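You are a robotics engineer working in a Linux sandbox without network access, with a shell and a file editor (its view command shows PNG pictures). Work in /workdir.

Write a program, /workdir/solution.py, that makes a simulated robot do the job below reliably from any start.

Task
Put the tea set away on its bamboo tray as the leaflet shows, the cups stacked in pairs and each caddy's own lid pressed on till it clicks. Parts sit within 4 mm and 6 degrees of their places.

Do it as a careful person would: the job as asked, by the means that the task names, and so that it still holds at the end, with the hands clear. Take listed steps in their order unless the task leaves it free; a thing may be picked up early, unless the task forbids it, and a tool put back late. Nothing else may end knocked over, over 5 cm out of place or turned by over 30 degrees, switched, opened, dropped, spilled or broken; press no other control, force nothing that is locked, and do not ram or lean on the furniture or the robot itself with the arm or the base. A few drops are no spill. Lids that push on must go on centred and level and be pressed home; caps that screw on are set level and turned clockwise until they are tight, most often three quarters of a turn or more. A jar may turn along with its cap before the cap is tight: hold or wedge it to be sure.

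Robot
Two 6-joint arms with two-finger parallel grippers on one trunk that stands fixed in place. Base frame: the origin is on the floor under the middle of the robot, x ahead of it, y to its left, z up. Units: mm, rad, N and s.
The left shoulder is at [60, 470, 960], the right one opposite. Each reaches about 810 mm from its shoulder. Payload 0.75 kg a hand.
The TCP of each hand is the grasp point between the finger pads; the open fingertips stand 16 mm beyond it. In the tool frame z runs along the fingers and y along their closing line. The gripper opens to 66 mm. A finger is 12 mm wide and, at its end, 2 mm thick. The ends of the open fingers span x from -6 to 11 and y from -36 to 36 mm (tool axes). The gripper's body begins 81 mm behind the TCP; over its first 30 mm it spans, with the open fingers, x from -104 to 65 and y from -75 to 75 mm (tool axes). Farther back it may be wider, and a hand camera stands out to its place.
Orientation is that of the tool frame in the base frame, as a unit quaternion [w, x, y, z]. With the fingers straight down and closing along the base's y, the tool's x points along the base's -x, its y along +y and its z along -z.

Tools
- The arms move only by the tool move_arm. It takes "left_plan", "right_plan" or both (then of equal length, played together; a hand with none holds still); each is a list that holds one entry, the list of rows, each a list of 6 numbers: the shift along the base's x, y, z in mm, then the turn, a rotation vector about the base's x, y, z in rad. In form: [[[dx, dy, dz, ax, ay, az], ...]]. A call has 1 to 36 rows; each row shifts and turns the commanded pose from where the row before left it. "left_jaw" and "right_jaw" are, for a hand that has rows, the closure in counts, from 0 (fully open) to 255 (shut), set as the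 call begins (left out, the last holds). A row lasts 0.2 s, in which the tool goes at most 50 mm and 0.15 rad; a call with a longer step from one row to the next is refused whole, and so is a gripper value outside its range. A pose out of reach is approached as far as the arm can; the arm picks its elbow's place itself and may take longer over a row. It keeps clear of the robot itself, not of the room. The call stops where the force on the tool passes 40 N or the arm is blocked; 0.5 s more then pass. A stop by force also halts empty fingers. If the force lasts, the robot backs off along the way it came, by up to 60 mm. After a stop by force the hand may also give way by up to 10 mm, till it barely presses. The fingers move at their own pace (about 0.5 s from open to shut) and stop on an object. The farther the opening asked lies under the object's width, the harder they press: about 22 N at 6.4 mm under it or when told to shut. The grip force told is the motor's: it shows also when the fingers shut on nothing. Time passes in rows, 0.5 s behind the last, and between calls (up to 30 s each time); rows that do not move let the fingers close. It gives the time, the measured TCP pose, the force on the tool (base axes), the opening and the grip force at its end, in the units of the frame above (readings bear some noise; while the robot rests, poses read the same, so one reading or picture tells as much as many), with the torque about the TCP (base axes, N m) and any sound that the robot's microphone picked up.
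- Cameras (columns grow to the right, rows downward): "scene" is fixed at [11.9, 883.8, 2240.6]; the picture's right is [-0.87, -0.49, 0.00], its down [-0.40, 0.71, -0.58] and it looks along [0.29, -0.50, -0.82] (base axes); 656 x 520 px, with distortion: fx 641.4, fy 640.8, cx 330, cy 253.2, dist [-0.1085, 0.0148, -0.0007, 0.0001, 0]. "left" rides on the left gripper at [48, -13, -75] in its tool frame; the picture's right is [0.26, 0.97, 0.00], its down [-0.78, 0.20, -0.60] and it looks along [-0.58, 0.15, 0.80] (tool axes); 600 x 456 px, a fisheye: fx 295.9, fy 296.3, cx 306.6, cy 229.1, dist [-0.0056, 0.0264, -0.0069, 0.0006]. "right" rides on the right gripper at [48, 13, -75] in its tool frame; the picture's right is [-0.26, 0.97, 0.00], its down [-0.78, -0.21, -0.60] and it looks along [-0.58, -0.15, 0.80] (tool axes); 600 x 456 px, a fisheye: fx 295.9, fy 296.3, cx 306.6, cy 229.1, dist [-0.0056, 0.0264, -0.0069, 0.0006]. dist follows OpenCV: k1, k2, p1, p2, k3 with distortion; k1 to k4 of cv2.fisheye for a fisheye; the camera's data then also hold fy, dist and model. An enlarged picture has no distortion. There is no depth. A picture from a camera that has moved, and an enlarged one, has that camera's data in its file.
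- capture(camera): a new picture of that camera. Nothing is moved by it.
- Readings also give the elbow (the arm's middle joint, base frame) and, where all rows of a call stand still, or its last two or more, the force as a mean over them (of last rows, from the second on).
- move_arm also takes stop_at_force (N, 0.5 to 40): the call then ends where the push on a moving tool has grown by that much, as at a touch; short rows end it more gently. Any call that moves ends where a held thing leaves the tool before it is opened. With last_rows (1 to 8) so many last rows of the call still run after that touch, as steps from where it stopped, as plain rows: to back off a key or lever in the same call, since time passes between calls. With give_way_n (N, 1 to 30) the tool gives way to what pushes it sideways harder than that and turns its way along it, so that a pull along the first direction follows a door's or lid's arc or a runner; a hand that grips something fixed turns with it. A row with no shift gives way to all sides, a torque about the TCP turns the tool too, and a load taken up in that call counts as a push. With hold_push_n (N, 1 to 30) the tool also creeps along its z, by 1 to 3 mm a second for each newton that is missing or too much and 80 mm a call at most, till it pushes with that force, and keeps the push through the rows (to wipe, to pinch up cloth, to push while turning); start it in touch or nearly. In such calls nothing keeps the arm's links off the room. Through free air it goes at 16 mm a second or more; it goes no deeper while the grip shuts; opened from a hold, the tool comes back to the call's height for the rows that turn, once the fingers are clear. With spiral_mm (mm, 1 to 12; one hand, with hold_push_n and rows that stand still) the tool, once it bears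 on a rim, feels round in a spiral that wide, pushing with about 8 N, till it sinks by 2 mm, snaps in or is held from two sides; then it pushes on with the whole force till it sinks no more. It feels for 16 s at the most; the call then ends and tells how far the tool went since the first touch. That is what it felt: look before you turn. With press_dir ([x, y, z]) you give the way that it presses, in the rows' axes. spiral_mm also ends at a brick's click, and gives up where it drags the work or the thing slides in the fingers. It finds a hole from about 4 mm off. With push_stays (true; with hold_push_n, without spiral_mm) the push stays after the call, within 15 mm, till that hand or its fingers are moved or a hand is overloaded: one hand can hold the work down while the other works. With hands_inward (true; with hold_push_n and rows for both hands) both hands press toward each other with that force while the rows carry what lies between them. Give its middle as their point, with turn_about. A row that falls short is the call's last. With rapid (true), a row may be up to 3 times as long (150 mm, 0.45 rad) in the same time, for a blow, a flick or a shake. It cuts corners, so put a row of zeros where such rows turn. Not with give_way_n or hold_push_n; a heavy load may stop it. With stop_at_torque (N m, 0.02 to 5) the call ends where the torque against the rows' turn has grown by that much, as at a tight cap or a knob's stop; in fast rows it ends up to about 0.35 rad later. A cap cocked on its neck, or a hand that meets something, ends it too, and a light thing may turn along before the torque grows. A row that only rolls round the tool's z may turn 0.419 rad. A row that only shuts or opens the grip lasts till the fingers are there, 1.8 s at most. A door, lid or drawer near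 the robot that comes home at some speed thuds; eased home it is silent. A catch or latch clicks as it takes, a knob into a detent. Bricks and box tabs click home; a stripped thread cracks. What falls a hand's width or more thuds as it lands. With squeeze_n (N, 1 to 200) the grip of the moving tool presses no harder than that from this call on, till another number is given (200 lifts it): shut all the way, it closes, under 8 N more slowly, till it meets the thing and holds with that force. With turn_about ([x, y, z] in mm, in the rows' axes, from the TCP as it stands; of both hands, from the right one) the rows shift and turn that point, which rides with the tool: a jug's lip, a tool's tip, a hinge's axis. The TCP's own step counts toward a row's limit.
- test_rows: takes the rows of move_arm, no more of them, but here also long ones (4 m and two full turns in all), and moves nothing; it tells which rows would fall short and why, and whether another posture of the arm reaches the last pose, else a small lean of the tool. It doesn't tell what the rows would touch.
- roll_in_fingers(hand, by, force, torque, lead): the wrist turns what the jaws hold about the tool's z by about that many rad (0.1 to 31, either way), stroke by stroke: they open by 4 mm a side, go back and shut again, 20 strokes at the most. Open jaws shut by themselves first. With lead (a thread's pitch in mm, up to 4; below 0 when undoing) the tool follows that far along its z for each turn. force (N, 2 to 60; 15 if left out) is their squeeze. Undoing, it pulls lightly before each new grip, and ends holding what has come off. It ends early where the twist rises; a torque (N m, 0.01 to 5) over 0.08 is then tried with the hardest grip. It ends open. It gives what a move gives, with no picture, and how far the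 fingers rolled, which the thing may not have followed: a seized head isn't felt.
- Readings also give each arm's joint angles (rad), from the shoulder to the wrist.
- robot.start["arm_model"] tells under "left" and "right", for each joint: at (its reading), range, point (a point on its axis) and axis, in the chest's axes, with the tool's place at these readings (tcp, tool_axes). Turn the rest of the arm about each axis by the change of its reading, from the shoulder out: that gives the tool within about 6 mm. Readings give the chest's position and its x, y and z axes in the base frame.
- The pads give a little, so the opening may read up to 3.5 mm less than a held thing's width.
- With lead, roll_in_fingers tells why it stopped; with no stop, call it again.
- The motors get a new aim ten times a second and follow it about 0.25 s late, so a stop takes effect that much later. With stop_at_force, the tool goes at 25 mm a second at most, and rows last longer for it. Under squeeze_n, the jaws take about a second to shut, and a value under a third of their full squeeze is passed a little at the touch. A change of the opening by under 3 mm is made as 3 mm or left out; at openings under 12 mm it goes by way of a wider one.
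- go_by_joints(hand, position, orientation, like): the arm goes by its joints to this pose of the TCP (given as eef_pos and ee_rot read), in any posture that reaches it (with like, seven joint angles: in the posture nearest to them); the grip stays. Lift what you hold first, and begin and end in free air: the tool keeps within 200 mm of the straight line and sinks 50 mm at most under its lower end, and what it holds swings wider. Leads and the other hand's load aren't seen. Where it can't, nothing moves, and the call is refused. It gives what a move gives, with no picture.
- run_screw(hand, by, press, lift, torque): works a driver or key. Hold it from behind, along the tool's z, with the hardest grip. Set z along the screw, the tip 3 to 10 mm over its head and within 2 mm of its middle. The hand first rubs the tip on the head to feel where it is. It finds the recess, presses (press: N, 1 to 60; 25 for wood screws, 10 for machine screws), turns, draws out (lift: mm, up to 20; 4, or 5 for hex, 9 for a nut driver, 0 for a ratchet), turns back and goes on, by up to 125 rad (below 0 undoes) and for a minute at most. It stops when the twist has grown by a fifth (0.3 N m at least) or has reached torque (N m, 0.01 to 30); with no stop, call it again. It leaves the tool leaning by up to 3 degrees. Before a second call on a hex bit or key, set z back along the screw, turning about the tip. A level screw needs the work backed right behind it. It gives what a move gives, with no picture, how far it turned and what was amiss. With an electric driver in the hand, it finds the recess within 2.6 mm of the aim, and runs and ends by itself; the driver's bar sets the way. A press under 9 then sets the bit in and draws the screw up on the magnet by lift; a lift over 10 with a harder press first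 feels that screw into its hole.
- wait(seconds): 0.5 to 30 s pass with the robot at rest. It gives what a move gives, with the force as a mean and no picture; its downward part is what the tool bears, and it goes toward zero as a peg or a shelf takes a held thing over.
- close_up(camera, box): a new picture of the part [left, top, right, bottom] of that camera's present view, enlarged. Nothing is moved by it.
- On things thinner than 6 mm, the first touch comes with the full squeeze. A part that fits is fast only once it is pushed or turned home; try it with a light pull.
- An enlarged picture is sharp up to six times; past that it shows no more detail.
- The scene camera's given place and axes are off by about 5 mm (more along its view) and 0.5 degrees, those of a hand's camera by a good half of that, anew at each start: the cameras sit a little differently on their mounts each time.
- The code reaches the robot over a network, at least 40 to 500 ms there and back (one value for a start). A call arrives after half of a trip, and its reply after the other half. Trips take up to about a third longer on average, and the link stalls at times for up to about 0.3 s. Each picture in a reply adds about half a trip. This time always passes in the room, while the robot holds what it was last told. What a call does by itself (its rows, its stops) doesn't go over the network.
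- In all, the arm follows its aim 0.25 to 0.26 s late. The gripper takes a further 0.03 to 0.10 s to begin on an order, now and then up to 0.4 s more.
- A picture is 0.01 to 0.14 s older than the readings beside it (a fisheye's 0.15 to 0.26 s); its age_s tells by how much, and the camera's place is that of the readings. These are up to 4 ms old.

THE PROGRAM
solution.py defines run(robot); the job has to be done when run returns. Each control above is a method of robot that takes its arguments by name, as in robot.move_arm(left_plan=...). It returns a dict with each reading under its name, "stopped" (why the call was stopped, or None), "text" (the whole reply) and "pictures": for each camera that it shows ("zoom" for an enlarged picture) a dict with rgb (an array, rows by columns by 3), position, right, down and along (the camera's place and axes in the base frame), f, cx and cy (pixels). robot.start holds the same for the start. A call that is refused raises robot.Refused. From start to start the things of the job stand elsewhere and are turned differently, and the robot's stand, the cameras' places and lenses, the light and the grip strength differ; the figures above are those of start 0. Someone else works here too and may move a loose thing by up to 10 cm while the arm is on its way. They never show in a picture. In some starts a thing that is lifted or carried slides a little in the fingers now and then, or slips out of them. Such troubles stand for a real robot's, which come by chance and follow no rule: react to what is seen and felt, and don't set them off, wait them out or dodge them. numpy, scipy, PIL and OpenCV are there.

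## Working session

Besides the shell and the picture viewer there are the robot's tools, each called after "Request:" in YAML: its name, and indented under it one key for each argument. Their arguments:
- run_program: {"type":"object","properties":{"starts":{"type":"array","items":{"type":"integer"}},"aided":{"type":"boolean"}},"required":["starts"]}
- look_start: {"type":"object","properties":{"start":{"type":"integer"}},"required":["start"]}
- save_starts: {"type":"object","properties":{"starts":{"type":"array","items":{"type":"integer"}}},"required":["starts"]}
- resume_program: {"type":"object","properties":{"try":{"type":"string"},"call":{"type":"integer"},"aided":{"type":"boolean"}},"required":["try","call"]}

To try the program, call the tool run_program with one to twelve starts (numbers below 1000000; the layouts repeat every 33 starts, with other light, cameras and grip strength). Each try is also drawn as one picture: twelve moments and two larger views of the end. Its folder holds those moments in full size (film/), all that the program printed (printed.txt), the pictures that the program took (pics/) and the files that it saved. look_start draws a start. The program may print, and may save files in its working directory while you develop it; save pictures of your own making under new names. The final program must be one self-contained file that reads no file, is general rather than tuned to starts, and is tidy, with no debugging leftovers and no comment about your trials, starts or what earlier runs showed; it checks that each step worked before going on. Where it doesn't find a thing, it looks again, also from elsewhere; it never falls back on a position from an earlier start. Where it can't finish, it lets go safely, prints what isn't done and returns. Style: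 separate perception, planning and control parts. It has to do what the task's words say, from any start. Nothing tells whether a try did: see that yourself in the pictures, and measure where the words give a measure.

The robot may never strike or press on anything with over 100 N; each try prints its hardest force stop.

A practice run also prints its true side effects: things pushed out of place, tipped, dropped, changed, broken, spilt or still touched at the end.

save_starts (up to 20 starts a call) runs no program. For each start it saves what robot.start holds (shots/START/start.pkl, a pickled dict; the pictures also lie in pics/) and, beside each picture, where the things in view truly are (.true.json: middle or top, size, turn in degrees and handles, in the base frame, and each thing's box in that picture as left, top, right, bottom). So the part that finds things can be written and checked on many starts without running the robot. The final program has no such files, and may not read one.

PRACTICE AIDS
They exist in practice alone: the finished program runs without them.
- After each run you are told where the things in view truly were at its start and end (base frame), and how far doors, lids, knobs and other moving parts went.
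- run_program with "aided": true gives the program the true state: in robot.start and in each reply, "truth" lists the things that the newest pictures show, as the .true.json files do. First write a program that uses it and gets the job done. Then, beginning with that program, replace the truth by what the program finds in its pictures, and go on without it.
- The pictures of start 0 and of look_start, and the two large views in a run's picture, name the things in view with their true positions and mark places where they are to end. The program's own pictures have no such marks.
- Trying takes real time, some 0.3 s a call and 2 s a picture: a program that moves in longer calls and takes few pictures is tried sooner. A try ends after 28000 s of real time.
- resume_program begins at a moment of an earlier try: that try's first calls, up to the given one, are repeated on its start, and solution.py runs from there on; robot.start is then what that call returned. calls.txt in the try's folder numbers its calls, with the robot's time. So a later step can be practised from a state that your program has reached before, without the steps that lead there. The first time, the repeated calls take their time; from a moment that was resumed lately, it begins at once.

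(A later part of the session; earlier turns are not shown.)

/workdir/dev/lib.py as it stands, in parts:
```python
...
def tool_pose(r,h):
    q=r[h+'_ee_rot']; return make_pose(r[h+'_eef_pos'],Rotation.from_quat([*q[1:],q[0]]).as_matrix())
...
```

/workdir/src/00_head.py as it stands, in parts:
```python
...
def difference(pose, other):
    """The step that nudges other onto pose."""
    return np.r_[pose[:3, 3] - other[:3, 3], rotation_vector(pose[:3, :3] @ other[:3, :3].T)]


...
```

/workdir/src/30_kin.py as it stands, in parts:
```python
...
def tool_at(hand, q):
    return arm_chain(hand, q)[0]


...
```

```bash
cd /workdir && cat src/20_vision.py src/30_kin.py
```

```text
# -------------------------------------------------------------- perception

def sample(image, pixels):
    """Bilinear samples at an array of pixel positions."""
    flat = pixels.reshape(-1, 2).astype(np.float32)
    padded = np.vstack([flat, np.zeros((-len(flat) % 1024, 2), np.float32)]).reshape(-1, 1024, 2)
    values = cv2.remap(image, padded, None, cv2.INTER_LINEAR, borderMode=cv2.BORDER_REPLICATE)
    return values.reshape(-1, 3)[:len(flat)].reshape(*pixels.shape[:-1], 3)


class Picture:
    """A picture with its lens and the pose of its camera."""

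    def __init__(self, data):
        self.rgb = data["rgb"].astype(np.float32)
        self.size = np.array(self.rgb.shape[1::-1])
        axes = Rotation.from_matrix(np.c_[data["right"], data["down"], data["along"]]).as_matrix()
        self.pose = make_pose(data["position"], axes)
        self.focal = np.array([data["f"], data.get("fy", data["f"])])
        self.centre = np.array([data["cx"], data["cy"]])
        self.model, self.distortion = data.get("model"), data.get("dist")
        self._blurred = {}

    def blurred(self, sigma):
        if sigma not in self._blurred:
            self._blurred[sigma] = cv2.GaussianBlur(self.rgb, (0, 0), sigma)
        return self._blurred[sigma]

    def _radius(self, angle):
        """Distance from the picture's centre, in focal lengths, of a ray at this angle to the axis."""
        if self.model == "fisheye":
            return angle * np.polyval([*self.distortion[::-1], 1], angle ** 2)
        radius = np.tan(np.minimum(angle, 1.0))
        if self.model == "radial":
            radius = radius * np.polyval([self.distortion[1], self.distortion[0], 1], radius ** 2)
        return radius

    def project(self, points):
        local = apply(inverse(self.pose), points)
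        off_axis = np.maximum(np.hypot(local[..., 0], local[..., 1]), 1e-9)
        scale = self._radius(np.minimum(np.arctan2(off_axis, local[..., 2]), 1.6)) / off_axis
        return local[..., :2] * scale[..., None] * self.focal + self.centre

    def rays(self, pixels):
        plane = (pixels - self.centre) / self.focal
        angles = np.linspace(0, 1.4 if self.model == "fisheye" else 1.0, 700)
        angle = np.interp(np.linalg.norm(plane, axis=-1), self._radius(angles), angles)[..., None]
        return np.concatenate([unit(plane) * np.sin(angle), np.cos(angle)], -1) @ self.pose[:3, :3].T

    def on_level(self, pixels, z):
        rays, eye = self.rays(pixels), self.pose[:3, 3]
        return eye + rays * ((z - eye[2]) / np.minimum(rays[..., 2:], -1e-3))

    def shows(self, pixels, margin=4):
        inside = ((pixels > margin) & (pixels < self.size - 1 - margin)).all(-1)
        if self.model == "fisheye":
            inside &= np.linalg.norm(pixels - self.centre, axis=-1) < 1.04 * self.focal[0]
        return inside

    def gradient(self, points):
        """How the pixels of points change with their position: points by 2 by 3."""
        return np.stack([(self.project(points + d) - self.project(points - d)) / 0.1 for d in np.eye(3) * 0.05], -1)

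    def pixels_per_mm(self, point):
        return self.focal[0] / np.linalg.norm(point - self.pose[:3, 3])


def trace(bodies, eye, rays):
    """Depth, body index, face and colour that the rays meet; the cloth has the index -1."""
    depth = np.where(rays[:, 2] < 0, (TABLE_Z - 3 - eye[2]) / np.minimum(rays[:, 2], -1e-6), 1e9)
    owner, face = np.full(len(rays), -1), np.zeros(len(rays), int)
    colour = np.tile(np.array(CLOTH, float), (len(rays), 1))
    for index, body in enumerate(bodies):
        half = body.shape.height / 2
        middle = apply(body.pose, UP * half) - eye
        near = np.flatnonzero(middle @ middle - (rays @ middle) ** 2 < (body.shape.reach + 1) ** 2 + half ** 2)
        for number, (solid, pose) in enumerate(body.shape.solids if len(near) else ()):
            pose = body.pose @ pose
            d, f, c = solid.trace(apply(inverse(pose), eye), rays[near] @ pose[:3, :3])
            closer = d < depth[near]
            hit = near[closer]
            depth[hit], owner[hit], face[hit], colour[hit] = d[closer], index, f[closer] + 100 * number, c[closer]
    return depth, owner, face, colour


@dataclass
class Edges:
    """Points on the edges that a body should show, in its own frame, with the colour step across each."""
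    points: np.ndarray
    tangents: np.ndarray
    contrast: np.ndarray

    def __len__(self):
        return len(self.points)

    def __getitem__(self, which):
        return Edges(self.points[which], self.tangents[which], self.contrast[which])

    def in_picture(self, picture, pose):
        """Their positions in the base frame, pixels and normals in the picture."""
        points = apply(pose, self.points)
        pixels = picture.project(points)
        along = unit(picture.project(points + 0.05 * self.tangents @ pose[:3, :3].T) - pixels)
        return points, pixels, along[:, ::-1] * [1, -1]

    def response(self, steps):
        """Colour steps (points by any by 3) measured against the expected ones, in grey levels."""
        signed = np.einsum("n...c,nc->n...", steps, unit(np.nan_to_num(self.contrast)))
        shiny = np.isnan(self.contrast[:, 0])
        signed[shiny] = np.linalg.norm(steps[shiny], axis=-1) - 5
        return signed

    def strength(self):
        """The response at which an edge counts as clearly there."""
        return np.clip(0.25 * np.nan_to_num(np.linalg.norm(self.contrast, axis=1), nan=90), 9, 25)


def visible_edges(picture, body, others, spacing=4.0):
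    eye = picture.pose[:3, 3]
    step = max(0.8, spacing / picture.pixels_per_mm(body.position))
    found = []
    for solid, pose in body.shape.solids:
        points, tangents = solid.curves(apply(inverse(body.pose @ pose), eye), step)
        found.append((apply(pose, points), tangents @ pose[:3, :3].T))
    edges = Edges(*map(np.vstack, zip(*found)), np.zeros((sum(len(f[0]) for f in found), 3)))
    edges = edges[picture.shows(picture.project(apply(body.pose, edges.points)))]
    if not len(edges):
        return edges
    points, pixels, normals = edges.in_picture(picture, body.pose)
    offsets = np.array([-2.5, -0.15, 0.15, 2.5])[:, None, None]
    traced = trace([body, *others], eye, picture.rays(pixels + offsets * normals).reshape(-1, 3))
    depth, owner, face, colour = (t.reshape(4, len(edges), *t.shape[1:]) for t in traced)
    on_body = ((owner[1:3] == 0) & (np.abs(depth[1:3] - np.linalg.norm(points - eye, axis=1)) < 4)).any(0)
    edges.contrast = colour[2] - colour[1]
    differs = (owner[1] != owner[2]) | (face[1] != face[2])
    faint = np.linalg.norm(edges.contrast, axis=1) < 20
    fingers = np.array([b.name == "finger" for b in [body, *others]] + [False])
    crowded = (body.name != "finger") & (fingers[owner] & (depth < np.linalg.norm(points - eye, axis=1))).any(0)
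    edges.contrast[fingers[owner[1:3]].any(0) & (body.name != "finger")] = np.nan
    if body.shape.lip:
        moved = body.shape.drawn_out(edges.points)
        edges.tangents = unit(body.shape.drawn_out(edges.points + 0.05 * edges.tangents) - moved)
        edges.points = moved
    return edges[on_body & differs & ~faint & ~crowded]


def edge_scores(picture, edges, pixels, normals, sigma):
    """Per trial and edge point, how well an edge shows there: -1 to 1. Pixels are points by trials by 2."""
    image, across = picture.blurred(sigma), 1.2 * max(sigma, 1.0) * normals[:, None]
    response = edges.response(sample(image, pixels + across) - sample(image, pixels - across))
    return np.tanh(response / (edges.strength()[:, None] * max(1.0, sigma ** 0.5))) * picture.shows(pixels)


def pose_gradient(picture, points, origin):
    """How the pixels of points change with a step of the pose that carries them: points by 2 by 6."""
    shift = picture.gradient(points)
    return np.concatenate([shift, np.cross((points - origin)[:, None], shift)], -1)


def search(picture, bodies, others, origin, covariance, trials=1500):
    """The step of the bodies together, about origin, that best lays their edges on the picture's."""
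    random = np.random.default_rng(1)
    parts = []
    for body in bodies:
        edges = visible_edges(picture, body, [b for b in [*bodies, *others] if b is not body], 6.0)
        parts.append((edges.contrast, *edges.in_picture(picture, body.pose)))
    contrast, points, pixels, normals = (np.concatenate(column) for column in zip(*parts))
    if len(points) < 12:
        return np.zeros(6)
    some = random.permutation(len(points))[:220]
    edges, pixels, normals = Edges(points, points, contrast)[some], pixels[some], normals[some]
    root = np.linalg.cholesky(covariance + 1e-14 * np.eye(6))
    motion = pose_gradient(picture, points[some], origin) @ root
    gains, modes = np.linalg.eigh(np.einsum("nia,nib->ab", motion, motion) / len(motion))
    gains = np.sqrt(np.maximum(gains, 1e-12))
    best, width = np.zeros((1, 6)), np.ones(6)
    for sigma in (5.0, 3.0, 1.8, 1.0):
        if sigma > 1.0 and sigma > 0.4 * gains.max():
            continue
        steps = best[random.integers(len(best), size=trials)] + (random.normal(size=(trials, 6)) * width) @ modes.T
        steps[:len(best)] = best
        moved = pixels[:, None] + (motion @ steps.T).transpose(0, 2, 1)
        score = edge_scores(picture, edges, moved, normals, sigma).mean(0) - 0.004 * (steps ** 2).sum(1)
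        best, width = steps[np.argsort(-score)[:12]], np.minimum(0.7 * sigma / gains, 0.6)
    return root @ best[0]


def nearest_edges(picture, edges, pixels, normals, window):
    """For each point the offset along its normal to the likeliest edge, and how clear that is (0 to 1)."""
    offsets = np.arange(-window - 1.5, window + 1.51, 0.5)
    colours = sample(picture.blurred(0.7), pixels[:, None] + offsets[:, None] * normals[:, None])
    response, offsets = edges.response(colours[:, 4:] - colours[:, :-4]), offsets[2:-2]
    left, middle, right = response[:, :-2], response[:, 1:-1], response[:, 2:]
    clear = np.where((middle >= left) & (middle > right), np.maximum(middle, 0) / edges.strength()[:, None], 0)
    pick = (np.sqrt(clear) * np.exp(-0.7 * (offsets[1:-1] / window) ** 2)).argmax(1)
    row = np.arange(len(pick))
    left, middle, right, clear = left[row, pick], middle[row, pick], right[row, pick], clear[row, pick]
    fine = 0.25 * (left - right) / np.minimum(left - 2 * middle + right, -1e-6)
    return offsets[1:-1][pick] + np.clip(fine, -0.25, 0.25), np.clip(2 * clear - 0.7, 0, 1)


@dataclass
class Fit:
    """A pose that is being fitted, with what was believed of it beforehand and what the picture adds."""
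    pose: np.ndarray
    covariance: np.ndarray
    prior: np.ndarray = None
    support: float = 0.0    # the share of the expected edge points that were found
    count: int = 0

    def __post_init__(self):
        if self.prior is None:
            self.prior = self.pose


def refine(picture, camera, items, others=(), windows=(5, 3, 2, 2)):
    """Fits the camera (a Fit) and the bodies of items, pairs of Body and Fit, to the edges in the picture."""
    fits = [camera] + [fit for _, fit in items]
    weights = [np.linalg.inv(fit.covariance + 1e-12 * np.eye(6)) for fit in fits]
    size = 6 * len(fits)
    for round_, window in enumerate(windows):
        picture.pose = camera.pose
        bodies = [body.at(fit.pose) for body, fit in items]
        if round_ in (0, len(windows) - 2):
            outlines = [visible_edges(picture, b, [o for o in [*bodies, *others] if o is not b]) for b in bodies]
        rows, misses, clears, owners = [np.zeros((0, size))], [np.zeros(0)], [np.zeros(0)], [np.zeros(0)]
        for k, (body, edges) in enumerate(zip(bodies, outlines), 1):
            if len(edges):
                points, pixels, normals = edges.in_picture(picture, body.pose)
                miss, clear = nearest_edges(picture, edges, pixels, normals, window)
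                push = np.einsum("ni,nij->nj", normals, picture.gradient(points))
                row = np.zeros((len(edges), size))
                row[:, :6] = -np.c_[push, np.cross(points - camera.pose[:3, 3], push)]
                row[:, 6 * k:6 * k + 6] = np.c_[push, np.cross(points - body.position, push)]
                rows, misses, clears = rows + [row], misses + [miss], clears + [clear]
                owners.append(np.full(len(edges), k))
        row, miss, clear, owner = map(np.concatenate, (rows, misses, clears, owners))
        belief, pull = np.zeros((size, size)), np.zeros(size)
        for k, (fit, weight) in enumerate(zip(fits, weights)):
            belief[6 * k:6 * k + 6, 6 * k:6 * k + 6] = weight
            pull[6 * k:6 * k + 6] = weight @ difference(fit.prior, fit.pose)
        step = np.zeros(size)
        for scale in (0.6 * window, 0.4 * window, 0.3 * window, 0.3 * window):
            trust = clear / (1 + ((miss - row @ step) / scale) ** 2) ** 2 / EDGE_NOISE ** 2
            information = belief + (row.T * trust) @ row
            step = np.linalg.solve(information, pull + row.T @ (trust * miss))
        for k, fit in enumerate(fits):
            fit.pose = nudged(fit.pose, step[6 * k:6 * k + 6])
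    picture.pose = camera.pose
    found, covariance = (np.abs(miss - row @ step) < 1.1) * clear, np.linalg.inv(information)
    for k, fit in enumerate(fits):
        mine = owner == k if k else owner > 0
        fit.count, fit.support = mine.sum(), found[mine].sum() / max(mine.sum(), 1)
        fit.covariance = covariance[6 * k:6 * k + 6, 6 * k:6 * k + 6]


EDGE_NOISE = 1.2
FIXED = spread(1e-3, 1e-5)


def fit_body(picture, body, others, covariance):
    """Where a body is in a picture whose camera is taken as known."""
    start = nudged(body.pose, search(picture, [body], others, body.position, covariance))
    fit = Fit(start, covariance, body.pose)
    refine(picture, Fit(picture.pose, FIXED), [(body, fit)], others)
    return fit


def fit_camera(picture, covariance, items, others=()):
    """Where the camera is, from bodies whose places are about known."""
    told = picture.pose
    step = search(picture, [body for body, _ in items], others, told[:3, 3], covariance)
    camera = Fit(nudged(told, -step), covariance, told)
    refine(picture, camera, items, others)
    return camera


def finger_bodies(tool, opening):
    return [Body(FINGER[side], tool @ make_pose((0, side * opening / 2, 0)), "finger") for side in (1, -1)]


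# ---------------------------------------------------------------- planning
# Joints are counted the same way on both arms: waist, shoulder, elbow, forearm roll, wrist pitch, wrist roll.

HANDS = ("left", "right")
SHOULDER = {"left": np.array([60.0, 470.0, 960.0]), "right": np.array([60.0, -470.0, 960.0])}
UPPER_ARM, UPPER_ARM_BEND, FOREARM, WRIST = 305.8, 0.196, 300.0, 199.7


def about_y(angle):
    c, s = np.cos(angle), np.sin(angle)
    return np.array([[c, 0, s], [0, 1, 0], [-s, 0, c]])


def about_z(angle):
    c, s = np.cos(angle), np.sin(angle)
    return np.array([[c, -s, 0], [s, c, 0], [0, 0, 1]])


def hand_axes(heading, lean):
    """Tool axes with a level closing line and the fingers leaning from straight down toward the heading."""
    return about_z(heading) @ about_y(np.pi - lean)


def arm_chain(hand, q):
    """The tool pose, and a point on each joint's axis with that axis."""
    waist = about_z(q[0])
    elbow = SHOULDER[hand] + UPPER_ARM * (waist @ about_y(q[1] + UPPER_ARM_BEND))[:, 2]
    forearm = waist @ about_y(q[1] + q[2]) @ about_z(q[3])
    wrist = elbow + FOREARM * forearm[:, 2]
    axes = forearm @ about_y(q[4]) @ about_z(q[5])
    points = np.array([SHOULDER[hand], SHOULDER[hand], elbow, wrist, wrist, wrist])
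    directions = np.array([UP, waist[:, 1], waist[:, 1], forearm[:, 2], forearm[:, 1], axes[:, 2]])
    return make_pose(wrist + WRIST * axes[:, 2], axes), points, directions


def tool_at(hand, q):
    return arm_chain(hand, q)[0]


def joint_motions(hand, q, point):
    """The pose step at a point on the tool for a unit turn of each joint: 6 by 6."""
    _, points, directions = arm_chain(hand, q)
    return np.c_[np.cross(directions, point - points), directions].T


def stretch(hand, tool):
    """Distance from the shoulder to the wrist."""
    return np.linalg.norm(tool[:3, 3] - WRIST * tool[:3, 2] - SHOULDER[hand])


def joints_for(hand, tool):
    """Joints, elbow up, that give the tool pose; out of reach they stretch toward it."""
    wrist = tool[:3, 3] - WRIST * tool[:3, 2] - SHOULDER[hand]
    span = min(np.linalg.norm(wrist), UPPER_ARM + FOREARM - 1e-3)
    at_shoulder = np.arccos(np.clip((UPPER_ARM ** 2 + span ** 2 - FOREARM ** 2) / (2 * UPPER_ARM * span), -1, 1))
    at_elbow = np.arccos(np.clip((span ** 2 - UPPER_ARM ** 2 - FOREARM ** 2) / (2 * UPPER_ARM * FOREARM), -1, 1))
    waist = np.arctan2(wrist[1], wrist[0])
    shoulder = np.arctan2(np.hypot(*wrist[:2]), wrist[2]) - at_shoulder - UPPER_ARM_BEND
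    elbow = at_elbow + UPPER_ARM_BEND
    rest = (about_z(waist) @ about_y(shoulder + elbow)).T @ tool[:3, :3]
    return np.array([waist, shoulder, elbow, np.arctan2(rest[1, 2], rest[0, 2]),
                     np.arccos(np.clip(rest[2, 2], -1, 1)), np.arctan2(rest[2, 1], -rest[2, 0])])
```

```bash
cd /workdir && cat dev/lib.py dev/x1.py dev/x2.py
```

```text
import glob,pickle,json,sys,time
for _f in sorted(glob.glob('/workdir/src/*.py')):
    exec(compile(open(_f).read(),_f,'exec'),globals())
np.set_printoptions(precision=2,suppress=True,linewidth=170)
SH={'bamboo tea tray':TRAY,'small clay pot':POT,'steel infuser':INFUSER,'clay pot lid':POT_LID,'small pitcher':PITCHER,'tasting cup':CUP,'green caddy':CADDY['green'],'red caddy':CADDY['red'],'green caddy lid':CADDY_LID['green'],'red caddy lid':CADDY_LID['red']}
def truth(s):
    out={}
    for c in ['scene','left','right']:
        for t in json.load(open(f'/workdir/shots/{s%33}/pics/000_{c}.true.json'))['things']:
            out[(t['name'],tuple(t['centre']))]=t
    return list(out.values())
def tbodies(T):
    out=[]
    for t in T:
        if t['name'] in SH:
            p=upright(*t['centre'][:2],t['foot_top_z'][0],t['yaw']*DEG)
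            out.append(Body(SH[t['name']],p,t['name']))
    return out
def overlay(pic,bodies,others=(),scale=2,crop=None,gamma=0.75,spacing=4.0):
    im=np.clip((pic.rgb[:,:,::-1]/255.)**gamma*280,0,255).astype('uint8')
    im=cv2.resize(im,None,fx=scale,fy=scale,interpolation=cv2.INTER_CUBIC)
    allp=[]
    for b in bodies:
        e=visible_edges(pic,b,[o for o in [*bodies,*others] if o is not b],spacing)
        if not len(e): continue
        _,px,n=e.in_picture(pic,b.pose)
        m,c=nearest_edges(pic,e,px,n,2)
        allp.append(px)
        for p,mm,cc in zip(px,m,c):
            q=np.round((p+0.5)*scale-0.5).astype(int)
            im[max(q[1]-0,0):q[1]+2,max(q[0]-0,0):q[0]+2]=(0,255,255) if abs(mm)<1.1 and cc>0.5 else (255,0,255)
    if crop and allp:
        a=np.vstack(allp); c=(a.min(0)+a.max(0))/2*scale; w=max((a.max(0)-a.min(0)).max()*scale*1.2,50)
        M=np.array([[crop/w,0,crop/2-c[0]*crop/w],[0,crop/w,crop/2-c[1]*crop/w]])
        im=cv2.warpAffine(im,M,(crop,crop),flags=cv2.INTER_LINEAR)
    return im
def sheet(ims,n,path='/workdir/view/a.png'):
    ims=list(ims)
    while len(ims)%n: ims.append(ims[0]*0)
    cv2.imwrite(path,np.vstack([np.hstack(ims[i:i+n]) for i in range(0,len(ims),n)]))
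def loadpic(f):
    d=json.load(open(f[:-4]+'.json')); d['rgb']=cv2.imread(f)[:,:,::-1].copy(); return d
def put(im,t,y=14): cv2.putText(im,t,(3,y),0,0.45,(0,0,0),3);cv2.putText(im,t,(3,y),0,0.45,(255,255,255),1); return im
def tool_pose(r,h):
    q=r[h+'_ee_rot']; return make_pose(r[h+'_eef_pos'],Rotation.from_quat([*q[1:],q[0]]).as_matrix())
def TB(T):
    B=tbodies(T)
    for b in B:
        if b.shape is PITCHER: b.pose=b.pose@upright(0,0,0,np.pi)
        if b.shape is POT: b.pose=b.pose@make_pose((-1.0,0,0))
    return B
import pickle
LOG=[]
def tool_pose(r,h):
    q=r[h+'_ee_rot']; return make_pose(r[h+'_eef_pos'],Rotation.from_quat([*q[1:],q[0]]).as_matrix())
def run(robot):
    cmd={h:tool_pose(robot.start,h) for h in HANDS}
    rs=np.random.default_rng(int(robot.start['left_eef_pos'][0]*10))
    def goq(h,q,tag,still=2,pic=False):
        q0=joints_for(h,cmd[h]); T=tool_at(h,q); d=difference(T,cmd[h])
        n=int(max(1,np.ceil(np.linalg.norm(d[:3])/30),np.ceil(np.linalg.norm(d[3:])/0.1),np.ceil(np.abs(q-q0).max()/.1)))
        P=[cmd[h]]+[tool_at(h,q0+(q-q0)*(i+1)/n) for i in range(n)]
        rows=[difference(b,a).tolist() for a,b in zip(P[:-1],P[1:])]+[[0]*6]*still
        while rows:
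            r=robot.move_arm(**{h+'_plan':[rows[:36]]}); rows=rows[36:]
        cmd[h]=T
        LOG.append((tag,h,q,{k:v for k,v in r.items() if k not in('pictures','truth','text')},robot.capture(camera=h)['pictures'][h] if pic else None))
        if r['stopped']: print(r['stopped'])
    park=lambda h: np.array([(-1 if h=='left' else 1)*1.2,-0.7,2.2,0,1.6,0])
    for h in HANDS:
        o='left' if h=='right' else 'right'
        goq(o,park(o),'park')
        sg=1 if h=='left' else -1
        k=0
        while k<22:
            p=np.array([rs.uniform(280,580),sg*rs.uniform(-120,300),rs.uniform(890,960)])
            v=p-SHOULDER[h]; lean=rs.uniform(0,38)*DEG
            hd=np.arctan2(v[1],v[0])+rs.uniform(-1,1)*(90 if k%3==0 else 35)*DEG
            T=make_pose(p,hand_axes(hd,lean))
            if stretch(h,T)>598: continue
            if p[0]>480 and lean>25*DEG and abs(hd)<.5: continue
            q=joints_for(h,T); k+=1
            goq(h,q,'pose',pic=True)
            if k%6==0:
                for j in range(14):
                    q=q+rs.normal(size=6)*[.006,.006,.008,.02,.015,.02]
                    goq(h,q,'step',pic=j%5==4)
    pickle.dump(LOG,open('log.pkl','wb'))
import pickle
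LOG=[]
def tool_pose(r,h):
    q=r[h+'_ee_rot']; return make_pose(r[h+'_eef_pos'],Rotation.from_quat([*q[1:],q[0]]).as_matrix())
def run(robot):
    cmd={h:make_pose(tool_pose(robot.start,h)[:3,3]+[0,0,8],hand_axes(0,0)) for h in HANDS}
    def goq(h,q,tag,still=2,pic=False,**kw):
        q0=joints_for(h,cmd[h]); T=tool_at(h,q); d=difference(T,cmd[h])
        n=int(max(1,np.ceil(np.linalg.norm(d[:3])/30),np.ceil(np.linalg.norm(d[3:])/0.1),np.ceil(np.abs(q-q0).max()/.1)))
        P=[cmd[h]]+[tool_at(h,q0+(q-q0)*(i+1)/n) for i in range(n)]
        rows=[difference(b,a).tolist() for a,b in zip(P[:-1],P[1:])]+[[0]*6]*still
        while rows:
            r=robot.move_arm(**{h+'_plan':[rows[:36]]},**kw); rows=rows[36:]
        cmd[h]=T
        LOG.append((tag,h,q,{k:v for k,v in r.items() if k not in('pictures','truth','text')},robot.capture(camera=h)['pictures'][h] if pic else None))
        if r['stopped']: print(r['stopped'])
    for h in HANDS:
        sg=1 if h=='left' else -1
        q=joints_for(h,make_pose((480,sg*250,900),hand_axes(-sg*.6,0.1)))
        for jaw in (0,60,120,180,255,0): goq(h,q,'jaw',still=5,pic=True,**{h+'_jaw':jaw})
    h='left'
    q=joints_for(h,make_pose((540,80,860),hand_axes(-.6,0.35)))
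    goq(h,q,'go')
    for j in range(6):
        for k,d in enumerate([1]*8+[-1]*14+[1]*6):
            q=q.copy(); q[j]+=d*[.0015,.003,.003,.004,.004,.004][j]
            goq(h,q,'j%d'%j,still=0)
    pickle.dump(LOG,open('log.pkl','wb'))
```

```bash
cd /workdir && cat dev/t6.py dev/t3.py; cat > dev/t7.py <<'E'
exec(open('/workdir/dev/lib.py').read())
L=pickle.load(open('/workdir/runs/008_start1/log.pkl','rb'))
for j in range(6):
    print('joint',j)
    for tag,h,q,r,p in L:
        if tag=='j%d'%j:
            T=tool_at(h,q); d=difference(tool_pose(r,h),T)
            qq=np.array(r[h+'_joint angles'])[[0,1,3,4,5,6]]*[-1,1,1,-1,1,-1]
            print(np.round((qq-q)*1000).astype(int), d[:3].round(1), (d[3:]*1000).round(0), np.round(r[h+'_wrist_force'],1), r['time'])
    if j>=4: break
print(L[-1][3])
E
python3 dev/t7.py
```

```text
exec(open('/workdir/dev/lib.py').read())
L=pickle.load(open(sorted(glob.glob('runs/*/log.pkl'))[-1],'rb'))
h='left'
L=[l for l in L if l[0]!='jaw']
M=np.array([joints_for(h,tool_pose(l[3],h)) for l in L]); Q=np.array([l[2] for l in L]); J=np.array([np.array(l[3]['left_joint angles'])[[0,1,3,4,5,6]]*[-1,1,1,-1,1,-1] for l in L])
np.set_printoptions(linewidth=250,precision=1)
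for j in range(6):
    I=[i for i,l in enumerate(L) if l[0]=='j%d'%j]; I=[I[0]-1]+I
    print(j,'cmd',((Q[I,j]-Q[I[0],j])*1000).round().astype(int)); print('  got',((M[I,j]-M[I[0],j])*1000).round().astype(int),'others ptp',np.ptp(M[I],axis=0)*1000)
exec(open('/workdir/dev/lib.py').read())
from scipy.optimize import least_squares
def feats(h,q):
    T,P,A=arm_chain(h,q)
    pts=[P[2],P[3],P[3]+100*T[:3,2],P[3]-100*T[:3,0]]
    return np.array([[A[j]@np.cross(c-P[j],[0,0,-1])/1000 for c in pts] for j in range(6)])
def droop(h,q,x):
    F=feats(h,q)
    hand=F[:,2]+x[0]*(F[:,3]-F[:,1])
    return np.array([0,x[1]*F[1,0]+x[2]*F[1,1]+x[3]*hand[1],x[4]*F[2,1]+x[5]*hand[2],x[6]*hand[3],x[7]*hand[4],x[8]*hand[5]])
DD=[]
for s in (0,1,4):
  L=pickle.load(open(f'runs/007_start{s}/log.pkl','rb')); d=pickle.load(open(f'shots/{s}/start.pkl','rb'))
  for H in HANDS:
    D=[(q,tool_pose(r,h),tag) for tag,h,q,r,p in L if h==H and tag!='park']
    C=[tool_at(H,q) for q,_,_ in D]; M=np.array([joints_for(H,T) for _,T,_ in D])
    dm=np.diff(M,axis=0); S=np.sign(dm)*(np.abs(dm)>.004)
    T0=tool_pose(d,H); DD.append((H,C,M,S,T0,np.array([feats(H,q) for q in M]),[t for _,_,t in D]))
def res(x,sel=None):
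    out=[]
    for k,(H,C,M,S,T0,F,tags) in enumerate(DD):
        off=x[15+3*k:18+3*k]; Ro=T0[:3,:3].T@hand_axes(0,0)
        Q=np.array([joints_for(H,make_pose(c[:3,3]+off,c[:3,:3]@Ro)) for c in C])
        hand=F[:,:,2]+x[0]*(F[:,:,3]-F[:,:,1])
        dr=np.c_[0*M[:,0],x[1]*F[:,1,0]+x[2]*F[:,1,1]+x[3]*hand[:,1],x[4]*F[:,2,1]+x[5]*hand[:,2],x[6]*hand[:,3],x[7]*hand[:,4],x[8]*hand[:,5]]
        r=(wrap(M-Q)-dr)[1:]+S*x[9:15]
        r=r*np.abs(S)*1000
        if sel: r=r[np.array(tags[1:])==sel]
        out.append(r)
    return np.vstack(out)
o=least_squares(lambda x:np.r_[res(x).ravel(),x[:9]*5],np.zeros(33),loss='soft_l1',f_scale=2,x_scale=np.r_[[.05]*9,[.002]*6,[3]*18],max_nfev=12)
x=o.x;print(x[:9]*1000,x[9:15]*1000,x[15:].reshape(-1,3))
for sel in('pose','step'):
    r=res(x,sel);print(sel,np.sqrt((r**2).sum(0)/(r!=0).sum(0)))
for H,C,M,S,T0,F,tags in DD:
    q=joints_for(H,T0); print(difference(tool_at(H,q-droop(H,q,x)),T0)*[1,1,1,1e3,1e3,1e3],rotation_vector(hand_axes(0,0)@T0[:3,:3].T)*1e3)
joint 0
[ -2   9   8 -10   3  13] [-4.8 -0.2 -8.8] [  8.  19. -10.] [-9.9  7.8  0.7] 40.4
[ -1   9   6 -10   3  13] [-4.1  0.2 -8.5] [  8.  17. -11.] [-10.4   7.5   0.6] 41.7
[ -3   9   4 -10   4  10] [-4.5 -0.6 -8.1] [ 7. 18. -8.] [-10.5   9.6   0.6] 42.8
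[ -1  13  -1 -10   8  10] [-3.3 -0.6 -7.7] [ 6. 18. -6.] [-9.8  8.4 -0.1] 43.8
[ -1  13  -3 -10   8  10] [-3.1 -0.3 -7.7] [ 6. 18. -5.] [-8.6  6.1  0.4] 44.9
[ -2  13  -3 -10   8  10] [-3.6 -1.  -7.8] [ 6. 18. -7.] [-7.4  4.6  0.9] 46.1
[  0  13  -3 -10   8  11] [-3.1 -0.6 -7.7] [ 6. 18. -8.] [-7.3  6.3  1.4] 47.2
[ -1  13  -3 -10   8  13] [-3.5 -1.2 -7.8] [  6.  18. -10.] [-5.3  3.5  1.7] 48.3
[  0  13  -3 -10   8  13] [-3.  -0.4 -7.9] [ 6. 18. -8.] [-4.   3.4  0.3] 49.4
[  2  15  -5 -10  10  13] [-2.3  0.4 -8. ] [ 7. 20. -9.] [-6.6  5.4  0.3] 50.5
[  3  15  -5 -10  10  13] [-1.7  1.1 -8. ] [ 7. 20. -7.] [-5.7  4.5  0.3] 51.6
[  5  15  -5 -10  10  13] [-1.1  1.8 -8.1] [ 7. 20. -6.] [-3.6  3.6  0.5] 52.7
[  6  15  -5 -10  10  13] [-0.6  2.5 -8.2] [ 7. 20. -4.] [-4.3  4.8  0.6] 53.8
[  6  15  -5 -10  10  11] [-0.6  2.4 -8.2] [ 7. 20. -3.] [-7.8  6.4  0.6] 54.8
[  3  15  -5 -10  10   8] [-1.4  1.9 -8.2] [ 7. 20.  1.] [-1.4  1.7  1.3] 55.9
[  5  15   1 -10  -1  10] [-0.3  1.8 -9.4] [ 3. 15. -0.] [ 3.7 -3.8  1.7] 56.9
[  3  15   1 -10  -1  10] [ -0.8   1.5 -10. ] [ 4. 14. -3.] [ 2.6 -1.7  1.2] 58.1
[  5  15   4 -10  -4  10] [ -1.    1.8 -10.7] [ 5. 16. -1.] [ 4.5 -4.7  1.9] 59.2
[ 4 15  4 -8 -4  8] [ -1.2   1.8 -10.9] [ 5. 16. -2.] [-1.4  1.8 -0.1] 60.3
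[  4  15   4 -10  -1  15] [ -1.3   2.4 -11.1] [ 9. 19. -4.] [-5.4  5.8  0.9] 61.4
[  5  16   4 -10  -1  15] [ -1.    2.6 -11.1] [ 9. 19. -5.] [-5.3  4.3  0.8] 62.5
[  4  16   4 -10  -1  13] [ -1.9   1.7 -11.1] [ 8. 19. -8.] [-0.9  2.   0.4] 63.6
[  2  16   2 -10   1  13] [ -2.7   1.1 -11.2] [ 8. 19. -9.] [-6.3  4.8 -1.3] 64.7
[  1  16   2 -10   1  13] [ -3.3   0.4 -11.2] [  8.  19. -11.] [-0.9  0.1 -0.1] 65.8
[ -1  16   2 -10   1  13] [ -3.8  -0.2 -11.2] [  8.  19. -12.] [-1.3  0.7  0.6] 66.9
[-2 16  4 -7 -1  8] [ -3.8  -0.5 -11.2] [ 8. 17. -7.] [ 5.2 -3.3  1. ] 68.0
[-2 16  4 -7 -1  8] [ -3.9  -0.7 -11.4] [ 9. 19. -9.] [ 2.2 -2.3  0.1] 69.1
[-2 16  4 -7 -1  8] [ -3.7  -0.6 -11.4] [ 8. 19. -8.] [ 2.  -0.9  0.1] 70.2
joint 1
[-2 13  4 -7  1 10] [-3.7 -0.5 -9.7] [ 7. 18. -8.] [-3.5  3.4  0. ] 71.3
[-2 10  4 -7  1 10] [-3.4 -0.6 -7.9] [ 5. 16. -8.] [-0.3 -1.2  1.3] 72.5
[-2  7  4 -7  1 10] [-3.2 -0.8 -6.3] [ 3. 14. -8.] [-6.6  7.1  1.4] 73.8
[-2  8  2 -7  8 10] [-3.5  0.2 -6.9] [ 9. 18. -7.] [-7.3  5.5  1.7] 74.8
[-2  7  2 -5  1 10] [-2.5 -0.6 -5.1] [ 6. 10. -7.] [-2.3  0.3  2.8] 76.1
[-2  4  4 -5 -4 10] [-1.9 -1.1 -3.8] [ 0.  4. -8.] [ 1.4 -1.1  3.8] 77.2
[-2  6  4 -3 -4 10] [-1.8 -0.8 -4.7] [ 4.  4. -8.] [-3.6  1.7  2.1] 78.2
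[-2  8  4 -7 -3 11] [-2.2 -0.7 -5.9] [ 4.  8. -9.] [-4.6  3.5  2.1] 79.3
[ 0 11  2 -8  1 11] [-3.1 -0.  -8.6] [  8.  16. -11.] [-9.3  6.6  1.1] 80.5
[ 0 16 -1 -8  6 11] [-3.   0.1 -9.2] [ 10.  18. -11.] [-9.9  9.1  0.8] 81.6
[ 0 19 -3 -7  6 11] [ -2.9  -0.1 -10.5] [11. 18. -9.] [1.  0.3 1. ] 82.7
[ 0 22 -3 -7  4 11] [ -3.1   0.1 -12.5] [13. 21. -9.] [-2.2  2.3 -0.3] 83.8
[ 0 25 -5 -7 10 11] [ -4.1   1.  -14.6] [17. 25. -8.] [-5.3  3.7 -2. ] 84.8
[ 0 28 -5 -8  6 13] [ -3.2   0.4 -15.5] [14. 24. -9.] [ 8.1 -7.  -0.2] 86.0
[ 0 31 -5 -8  4 13] [ -3.5   0.6 -17.3] [16. 26. -9.] [ 4.4 -3.6 -1.3] 87.2
[ 0 34 -5 -8 13 13] [ -4.8   1.6 -19.6] [23. 33. -8.] [-2.2  1.7 -2.9] 88.3
[ 0 35 -5 -8 10 13] [ -4.5   1.4 -21. ] [23. 34. -9.] [ 7.6 -5.7 -1.5] 89.3
[ 0 38 -6 -8 11 13] [ -4.9   1.7 -22.6] [25. 38. -9.] [-2.3  1.4 -3.8] 90.4
[ 0 41 -6 -8 15 13] [ -5.3   2.  -24.1] [29. 38. -8.] [ 0.  -0.9 -4.1] 91.5
[ 0 44 -6 -5 11 13] [ -4.5   2.3 -25.5] [ 31.  36. -10.] [ 9.  -7.5 -2.3] 92.6
[ 0 45 -6 -3 11 13] [ -4.6   2.4 -27. ] [ 32.  39. -10.] [ 6.8 -5.5 -4.6] 93.6
[ 0 41 -5 -3  6  6] [ -3.4   1.7 -24.1] [25. 33. -3.] [ 12.9 -11.1  -2.2] 94.7
[ 0 37 -6 -5 10  6] [ -3.7   1.8 -22.2] [24. 33. -3.] [-0.7  0.6 -3.5] 95.8
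[ 0 34 -6 -5 10  6] [ -3.4   1.6 -19.9] [22. 31. -3.] [ 5.3 -5.  -1.6] 96.8
[ 0 31 -5 -5  6  6] [ -2.8   0.8 -17.7] [18. 25. -5.] [ 6.4 -5.9 -0.5] 97.9
[ 0 28 -5 -3  4  6] [ -2.8   0.9 -16.2] [16. 23. -5.] [ 2.5 -1.5 -1.1] 99.0
[ 0 25 -3 -3  4  6] [ -2.4   0.9 -14.3] [14. 20. -5.] [ 2.4 -3.  -1.1] 100.2
[ 0 20 -1 -3  1  6] [ -2.2   0.6 -12.4] [11. 16. -5.] [ 6.2 -5.2  1.9] 101.3
joint 2
[ 0 20 -4 -3  6  6] [ -2.3   0.8 -11.6] [13. 19. -3.] [ 3.6 -3.4  1.2] 102.3
[ 0 20 -7 -3  4  6] [ -1.5   0.1 -10.6] [10. 15. -3.] [ 3.4 -3.7  1.8] 103.4
[ 0 20 -5 -3  4  6] [ -1.6   0.2 -10.6] [ 9. 14. -3.] [ 4.9 -4.2  0.6] 104.6
[ 0 20 -4 -3  3  6] [ -1.7   0.4 -11.2] [10. 16. -2.] [ 4.2 -2.7  1.9] 105.7
[ 0 20 -7 -3  4  6] [ -1.1  -0.  -10.3] [ 8. 13. -2.] [-0.6  0.2 -0.2] 106.8
[ 0 20 -2 -3  3  6] [ -2.3   1.  -12. ] [12. 15. -4.] [ 5.8 -4.7  0.7] 107.9
[ 0 20 -5 -3  6  6] [ -2.2   0.8 -11.2] [12. 19. -4.] [-3.8  2.  -0.4] 109.0
[ 0 20 -8 -3  6  6] [ -1.6   0.4 -10.3] [10. 17. -4.] [ 2.3 -2.3  1.2] 110.1
[ 0 20 -5 -3  6  6] [ -2.3   0.9 -11.4] [12. 19. -4.] [ 2.7 -2.5  1.8] 111.2
[ 0 20 -2 -3 10  6] [ -3.1   1.7 -12.7] [16. 23. -3.] [-7.1  6.1 -1.6] 112.3
[ 0 22 -6 -3 15  6] [ -3.2   1.8 -11.7] [16. 24. -4.] [-7.6  6.9 -0.9] 113.4
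[ 0 20  1 -3  3  6] [ -2.7   1.2 -13.2] [12. 21. -5.] [ 3.5 -3.1  0.4] 114.4
[ 0 20  4 -3  1  6] [ -3.1   1.5 -14.3] [13. 22. -5.] [-3.4  2.8 -2.1] 115.5
[ 0 22  0 -3  8  6] [ -3.3   1.8 -13.4] [15. 24. -5.] [-6.3  5.  -0.6] 116.6
[ 0 22 -4 -5 13  6] [ -3.2   1.6 -12.5] [17. 24. -4.] [-7.3  6.3 -0.3] 117.6
[ 0 22 -1 -5  1  6] [ -2.1   0.8 -12.7] [11. 18. -3.] [ 5.  -4.7  0.6] 118.7
[ 0 22  2 -5  1  6] [ -2.7   1.3 -13.9] [13. 21. -3.] [ 1.6 -1.1 -0.2] 119.9
[ 0 22  5 -5  4  6] [ -3.5   1.9 -15. ] [16. 25. -3.] [-6.8  4.4 -1.6] 120.9
[ 0 22 -3 -5 13  6] [ -3.4   1.7 -13.2] [17. 25. -3.] [-7.3  5.3 -1.8] 122.0
[ 0 22  0 -5  4  6] [ -3.1   1.3 -13.9] [15. 22. -1.] [ 0.8 -1.2 -0.1] 123.0
[ 0 22  3 -5  4  6] [ -3.7   1.8 -14.9] [17. 25. -1.] [-2.4  2.3 -1.6] 124.1
[ 0 22 -1 -5 11  6] [ -3.9   1.9 -14.2] [18. 25. -2.] [-7.2  5.  -1.4] 125.2
[ 0 22 -4 -5 11  6] [ -3.2   1.4 -13. ] [16. 23. -2.] [-2.8  2.5  0. ] 126.2
[ 0 22 -7 -5  8  6] [ -2.2   0.6 -11.7] [11. 21. -4.] [ 5.9 -4.   0.1] 127.3
[ 0 22 -1 -5  1  6] [ -2.2   0.7 -13.1] [11. 18. -4.] [ 6.8 -5.5 -0.4] 128.4
[ 0 22 -4 -5  6  6] [ -2.3   0.8 -12.3] [12. 20. -3.] [-1.8  0.7 -0.6] 129.5
[ 0 22 -7 -5  6  6] [ -1.8   0.3 -11.2] [11. 19. -4.] [0.2 0.  0.5] 130.5
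[ 0 22 -5 -5  3  6] [ -1.8   0.3 -11.5] [ 9. 17. -3.] [ 5.1 -3.8  1.9] 131.6
joint 3
[ 0 20  2 -9 -1  6] [ -3.    0.6 -13.8] [ 8. 21. -2.] [ 5.1 -4.6 -0.8] 132.8
[ 0 20  2 -6  3 10] [ -3.3   1.3 -14.1] [15. 22. -6.] [-5.1  4.4  0.1] 133.9
[  0  20   2 -10   3  10] [ -3.6   0.8 -14. ] [ 9. 23. -5.] [-2.2  1.4 -1.4] 135.1
[  0  20   2 -14   3  10] [ -3.9   0.3 -13.9] [ 6. 26. -4.] [-0.7 -1.1 -0.7] 136.1
[ 0 22 -5 -9 10 11] [ -2.9   1.  -12.6] [13. 25. -5.] [-5.1  4.5 -0.6] 137.2
[  0  22  -5 -13  10  11] [ -3.4   0.5 -12.5] [10. 28. -4.] [-1.4  0.9 -0.1] 138.3
[  0  22  -5 -15  10  11] [ -3.7   0.1 -12.5] [ 7. 28. -5.] [0.7 0.2 1.1] 139.4
[ 0 20 -1 -5  1  6] [ -2.1   1.  -12.9] [10. 18. -3.] [ 4.2 -4.1  1. ] 140.4
[ 0 20 -1 -1  1  6] [ -1.7   1.5 -12.9] [13. 15. -4.] [0.3 0.2 0.1] 141.6
[ 0 22 -1 -4  3  6] [ -2.4   1.1 -12.9] [11. 19. -1.] [-2.4  3.1 -0.8] 142.7
[ 0 22 -1 -2  3  6] [ -1.9   1.5 -12.9] [14. 16. -2.] [-2.   1.4 -0.5] 143.8
[ 0 22 -1 -5  4  6] [ -2.5   1.3 -13. ] [12. 20. -3.] [-2.2  2.5 -1.6] 145.0
[ 0 22 -1 -1  4  6] [ -2.1   1.8 -13. ] [15. 17. -4.] [-2.4  1.8 -0.3] 146.1
[ 0 22 -3 -4 10  8] [ -2.9   1.7 -12.9] [16. 22. -3.] [-8.5  6.5 -1.1] 147.1
[ 0 22 -3 -5  4  8] [ -2.3   1.2 -12.4] [13. 19. -3.] [ 6.6 -5.5  0.7] 148.2
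[ 0 22 -1 -1  4  8] [ -1.9   1.7 -12.5] [16. 17. -4.] [ 2.5 -3.1  0.7] 149.3
[ 0 22 -5 -4 10  8] [ -2.8   1.5 -12.6] [14. 22. -4.] [-8.2  6.2 -1.3] 150.3
[ 0 22 -5 -6  8  8] [ -2.4   1.3 -12.5] [14. 23. -4.] [ 0.3 -0.5  0.3] 151.4
[ 0 22 -3 -2  6  8] [ -1.7   1.5 -12.3] [16. 17. -5.] [ 4.7 -4.4  1. ] 152.4
[ 0 22 -5 -5 10 10] [ -2.6   1.6 -12.6] [16. 21. -5.] [-6.5  4.3 -0.2] 153.5
[ 2 22 -3 -4  6 10] [ -2.2   1.7 -12.5] [15. 18. -7.] [ 4.8 -5.   0.9] 154.7
[ 2 22 -3  0  4 10] [ -1.7   1.7 -12.6] [16. 18. -8.] [ 2.2 -2.   0.3] 155.7
[ 2 22 -1 -6  4 11] [ -2.1   1.2 -12.6] [14. 20. -7.] [ 4.1 -4.4  0.6] 156.8
[ 2 20 -1 -8  4 11] [ -2.4   0.9 -12.7] [12. 20. -6.] [ 3.9 -4.5  0.7] 157.9
[  2  22  -1 -12   4  11] [ -2.8   0.4 -12.8] [ 7. 23. -7.] [-0.8  1.3  0. ] 159.0
[ 2 22 -1 -6  6 10] [ -2.3   1.3 -13. ] [13. 21. -5.] [-4.2  3.5 -0.8] 160.1
[ 2 22 -3 -8  6 10] [ -2.7   0.9 -12.8] [12. 23. -5.] [-2.3  2.7 -0.3] 161.2
[  2  22  -3 -12   6  10] [ -3.    0.4 -12.8] [ 9. 25. -4.] [-1.9  2.3 -0.2] 162.3
joint 4
[  2  22  -3 -12   2  10] [ -2.4  -0.1 -12.5] [ 7. 22. -4.] [ 4.2 -2.8  0.4] 163.4
[ 2 22 -5 -7  9 10] [ -2.5   1.4 -12.2] [14. 22. -7.] [-3.1  2.8  1.2] 164.4
[ 2 22 -3 -7  1 10] [ -1.5   0.5 -11.8] [ 9. 16. -8.] [ 3.6 -2.6  1.5] 165.5
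[ 2 22 -3 -7  1 10] [ -1.4   0.4 -11.8] [ 9. 16. -5.] [ 1.8 -1.1  0.8] 166.6
[ 2 22 -1 -7 -3 10] [ -1.3   0.2 -12. ] [ 7. 15. -7.] [ 4.9 -4.4 -0.1] 167.7
[ 2 20  8 -7 -7 10] [ -2.9   1.4 -15.1] [11. 21. -7.] [ 7.4 -6.2 -0.6] 168.8
[ 2 20  8 -7  1 10] [ -3.8   2.2 -15.7] [15. 24. -6.] [-4.   3.7 -1.8] 169.9
[ 2 20  8 -7 -3 10] [ -3.2   1.6 -15.2] [12. 21. -7.] [-1.4  2.1 -1.3] 170.9
[ 2 20  8 -7  1 10] [ -3.8   2.1 -15.3] [15. 24. -6.] [-2.4  2.2 -0.9] 172.1
[ 2 20  2 -7  8 10] [ -3.9   2.3 -14.2] [17. 25. -6.] [-7.3  4.8 -1.3] 173.1
[ 2 20  4 -7  2 10] [ -3.2   1.6 -14. ] [14. 24. -5.] [ 7.  -5.9 -0.2] 174.2
[ 2 20  4 -7  6 10] [ -3.8   2.2 -14.3] [16. 27. -6.] [-2.4  0.9 -1. ] 175.2
[ 2 20  4 -7  1 10] [ -3.5   1.4 -13.9] [13. 23. -5.] [ 5.6 -4.3  0.1] 176.3
[ 2 20  1 -7  7 10] [ -3.3   1.8 -13.5] [15. 24. -5.] [-7.6  5.1 -2.3] 177.3
[ 2 20 -5 -8 14 10] [ -3.2   1.7 -12.2] [17. 26. -5.] [-7.7  6.6 -1.4] 178.3
[ 2 20 -5 -3 11  8] [ -2.4   2.  -11.9] [17. 21. -5.] [ 1.1 -0.4  0.5] 179.5
[ 2 20 -5 -7 15 10] [ -3.1   1.7 -12.1] [16. 27. -5.] [-2.   1.4  0.2] 180.7
[ 2 20 -5 -7  7 10] [ -2.    0.9 -12. ] [11. 20. -4.] [ 2.5 -2.   1.4] 181.8
[ 2 20 -5 -7  9 10] [ -2.6   1.4 -12.3] [14. 23. -4.] [ 3.  -2.5  0.5] 182.9
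[ 2 22 -5 -8 13 10] [ -3.2   1.9 -12.6] [16. 26. -4.] [-5.8  5.1 -0.5] 184.0
[ 2 20 -1 -7  3 10] [ -2.5   1.1 -13. ] [11. 23. -5.] [ 5.8 -4.7  0.7] 185.0
[ 2 20 -1 -8  7 10] [ -3.1   1.5 -13.3] [13. 26. -5.] [-4.4  3.9 -0.5] 186.1
[ 2 20 -1 -8  3 10] [ -2.5   1.  -13. ] [10. 21. -5.] [ 1.9 -2.3  0.4] 187.2
[ 2 22 -5 -8 10 10] [ -2.5   1.3 -12.1] [12. 23. -6.] [-4.3  4.3  0.3] 188.3
[ 2 20 -3 -8  4 10] [ -2.1   0.9 -12.1] [ 9. 20. -6.] [ 4.8 -5.   0.6] 189.4
[ 2 22 -1 -8  4 10] [ -2.4   1.2 -13. ] [11. 19. -6.] [-3.   2.1 -1.2] 190.5
[ 2 20  1 -8  0 10] [ -2.1   0.9 -13.1] [ 9. 18. -6.] [ 6.6 -5.1 -0.4] 191.5
[ 2 20  1 -8  1 10] [ -2.4   1.  -13.3] [10. 19. -5.] [-1.9  1.7 -1. ] 192.7
{'stopped': None, 'time': 223.1, 'left_eef_pos': [537.6, 81.7, 846.6], 'left_ee_rot': [0.155, 0.291, 0.943, -0.049], 'left_wrist_force': [1.1, -0.2, 0.0], 'left_moment': [0.01, 0.01, 0.01], 'left_grip_width': 65.5, 'left_grasp_force': 0.2, 'left_joint angles': [0.691, 0.838, 0.0, 1.004, -0.033, 0.976, 0.106], 'left_elbow': [261.9, 302.1, 1116.0], 'right_eef_pos': [477.4, -251.3, 888.8], 'right_ee_rot': [0.037, -0.299, 0.953, 0.015], 'right_wrist_force': [0.5, 0.6, -0.8], 'right_moment': [0.0, 0.03, 0.0], 'right_grip_width': 66.0, 'right_grasp_force': 0.0, 'right_joint angles': [0.475, 0.435, 0.0, 1.546, 0.019, 1.084, -0.141], 'right_elbow': [220.1, -388.2, 1207.0], "left joints allow a turn about the tool's z of": [3.142, -2.967], 'chest position': [-0.1, 0.2, 960.1], 'chest axes': [[1.0, 0.0, 0.0], [0.0, 1.0, 0.0], [0.0, 0.0, 1.0]]}
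```

```bash
cd /workdir && python3 dev/t3.py; python3 - <<'E'
import pickle,numpy as np
d=pickle.load(open('/workdir/shots/1/start.pkl','rb'))
print({k:v for k,v in d.items() if k not in('pictures','arm_model','text','truth')})
print({k:v for k,v in d['pictures']['left'].items() if k!='rgb'})
print(d['arm_model']['left'])
E
```

```text
[-224.2    60.19   17.99   -0.23    3.41   17.21   11.5    77.1   899.16] [ 1.09 13.87  5.21  2.45  2.45  2.63] [[ 1.68  0.57  7.31]
 [ 0.22 -1.89  6.79]
 [ 1.75  0.41  9.43]
 [ 2.35 -1.54  5.89]
 [ 1.81  2.25  7.99]
 [ 0.17 -1.26  6.94]]
pose [4.17 4.28 6.82 5.82 5.24 6.94]
step [3.06 3.   5.55 5.31 4.92 6.2 ]
[  0.14  -0.24   9.08 -16.95 -12.94  -0.19] [-10. -10.   4.]
[-0.44 -0.67  7.55 16.66 -9.36  0.3 ] [14. -6. -4.]
[  0.31  -0.5   11.86 -20.74 -14.52  -0.27] [-14. -10.   4.]
[  0.04   0.08   6.8   11.37 -13.02   0.11] [  6. -12.  -6.]
[  0.18  -0.3   10.01 -18.23 -13.56  -0.23] [-12. -10.   6.]
[ -0.26  -0.26   8.98  16.8  -12.85   0.25] [ 12. -10.  -6.]
{'stopped': None, 'time': 0.0, 'left_eef_pos': [345.0, 70.0, 976.3], 'left_ee_rot': [-0.005, 0.002, 1.0, 0.007], 'left_wrist_force': [-0.9, 0.2, -0.5], 'left_moment': [-0.02, -0.04, 0.03], 'left_grip_width': 66.0, 'left_grasp_force': 0.1, 'left_joint angles': [0.951, 0.497, 0.0, 1.138, 0.0, 1.524, 0.948], 'left_elbow': [173.3, 311.0, 1195.1], 'right_eef_pos': [358.3, -213.8, 1027.7], 'right_ee_rot': [-0.006, -0.003, 1.0, -0.003], 'right_wrist_force': [-0.3, 0.0, -0.2], 'right_moment': [0.03, -0.05, -0.01], 'right_grip_width': 66.0, 'right_grasp_force': 0.0, 'right_joint angles': [0.709, 0.126, 0.0, 1.522, 0.002, 1.51, 0.703], 'right_elbow': [133.0, -406.9, 1249.9], 'chest position': [-0.1, 0.2, 960.1], 'chest axes': [[1.0, 0.0004, 0.0], [-0.0004, 1.0, 0.0], [0.0, 0.0, 1.0]]}
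{'position': array([ 297.3,   57. , 1050.9]), 'right': array([-0.2525,  0.9675,  0.0156]), 'down': array([0.7818, 0.1946, 0.5923]), 'along': array([ 0.57  ,  0.1618, -0.8056]), 'f': 295.9, 'cx': 306.6, 'cy': 229.1, 'fy': 296.3, 'dist': array([-0.0056,  0.0264, -0.0069,  0.0006]), 'model': 'fisheye', 'age_s': 0.179}
{'at': [0.95173, 0.49707, 0.0, 1.1383, 0.0007, 1.52297, 0.94702], 'range': [[-3.05433, 3.05433], [-1.81514, 1.22173], [0.0, 0.0], [0.03491, 3.10669], [-3.05433, 3.05433], [-1.8326, 2.19911], [-3.05433, 3.05433]], 'point': [[60.0, 470.0, -48.0], [60.0, 470.0, 0.0], [60.0, 470.0, 0.0], [173.4, 310.9, 235.3], [289.2, 148.3, 222.4], [347.1, 67.1, 215.9], [346.0, 68.5, 111.2]], 'axis': [[0.0, 0.0, -1.0], [0.8144, 0.5803, 0.0], [0.0, 0.0, 0.0], [0.8144, 0.5803, 0.0], [-0.5791, 0.8127, 0.0645], [0.8143, 0.5804, -0.0007], [0.0104, -0.0133, 0.9999]], 'slides': [False, False, False, False, False, False, False], 'tcp': [345.1, 69.7, 16.2], 'tool_axes': [[-0.9999, 0.0038, 0.0096], [0.0039, 0.9999, 0.0133], [-0.0096, 0.0133, -0.9999]]}
```

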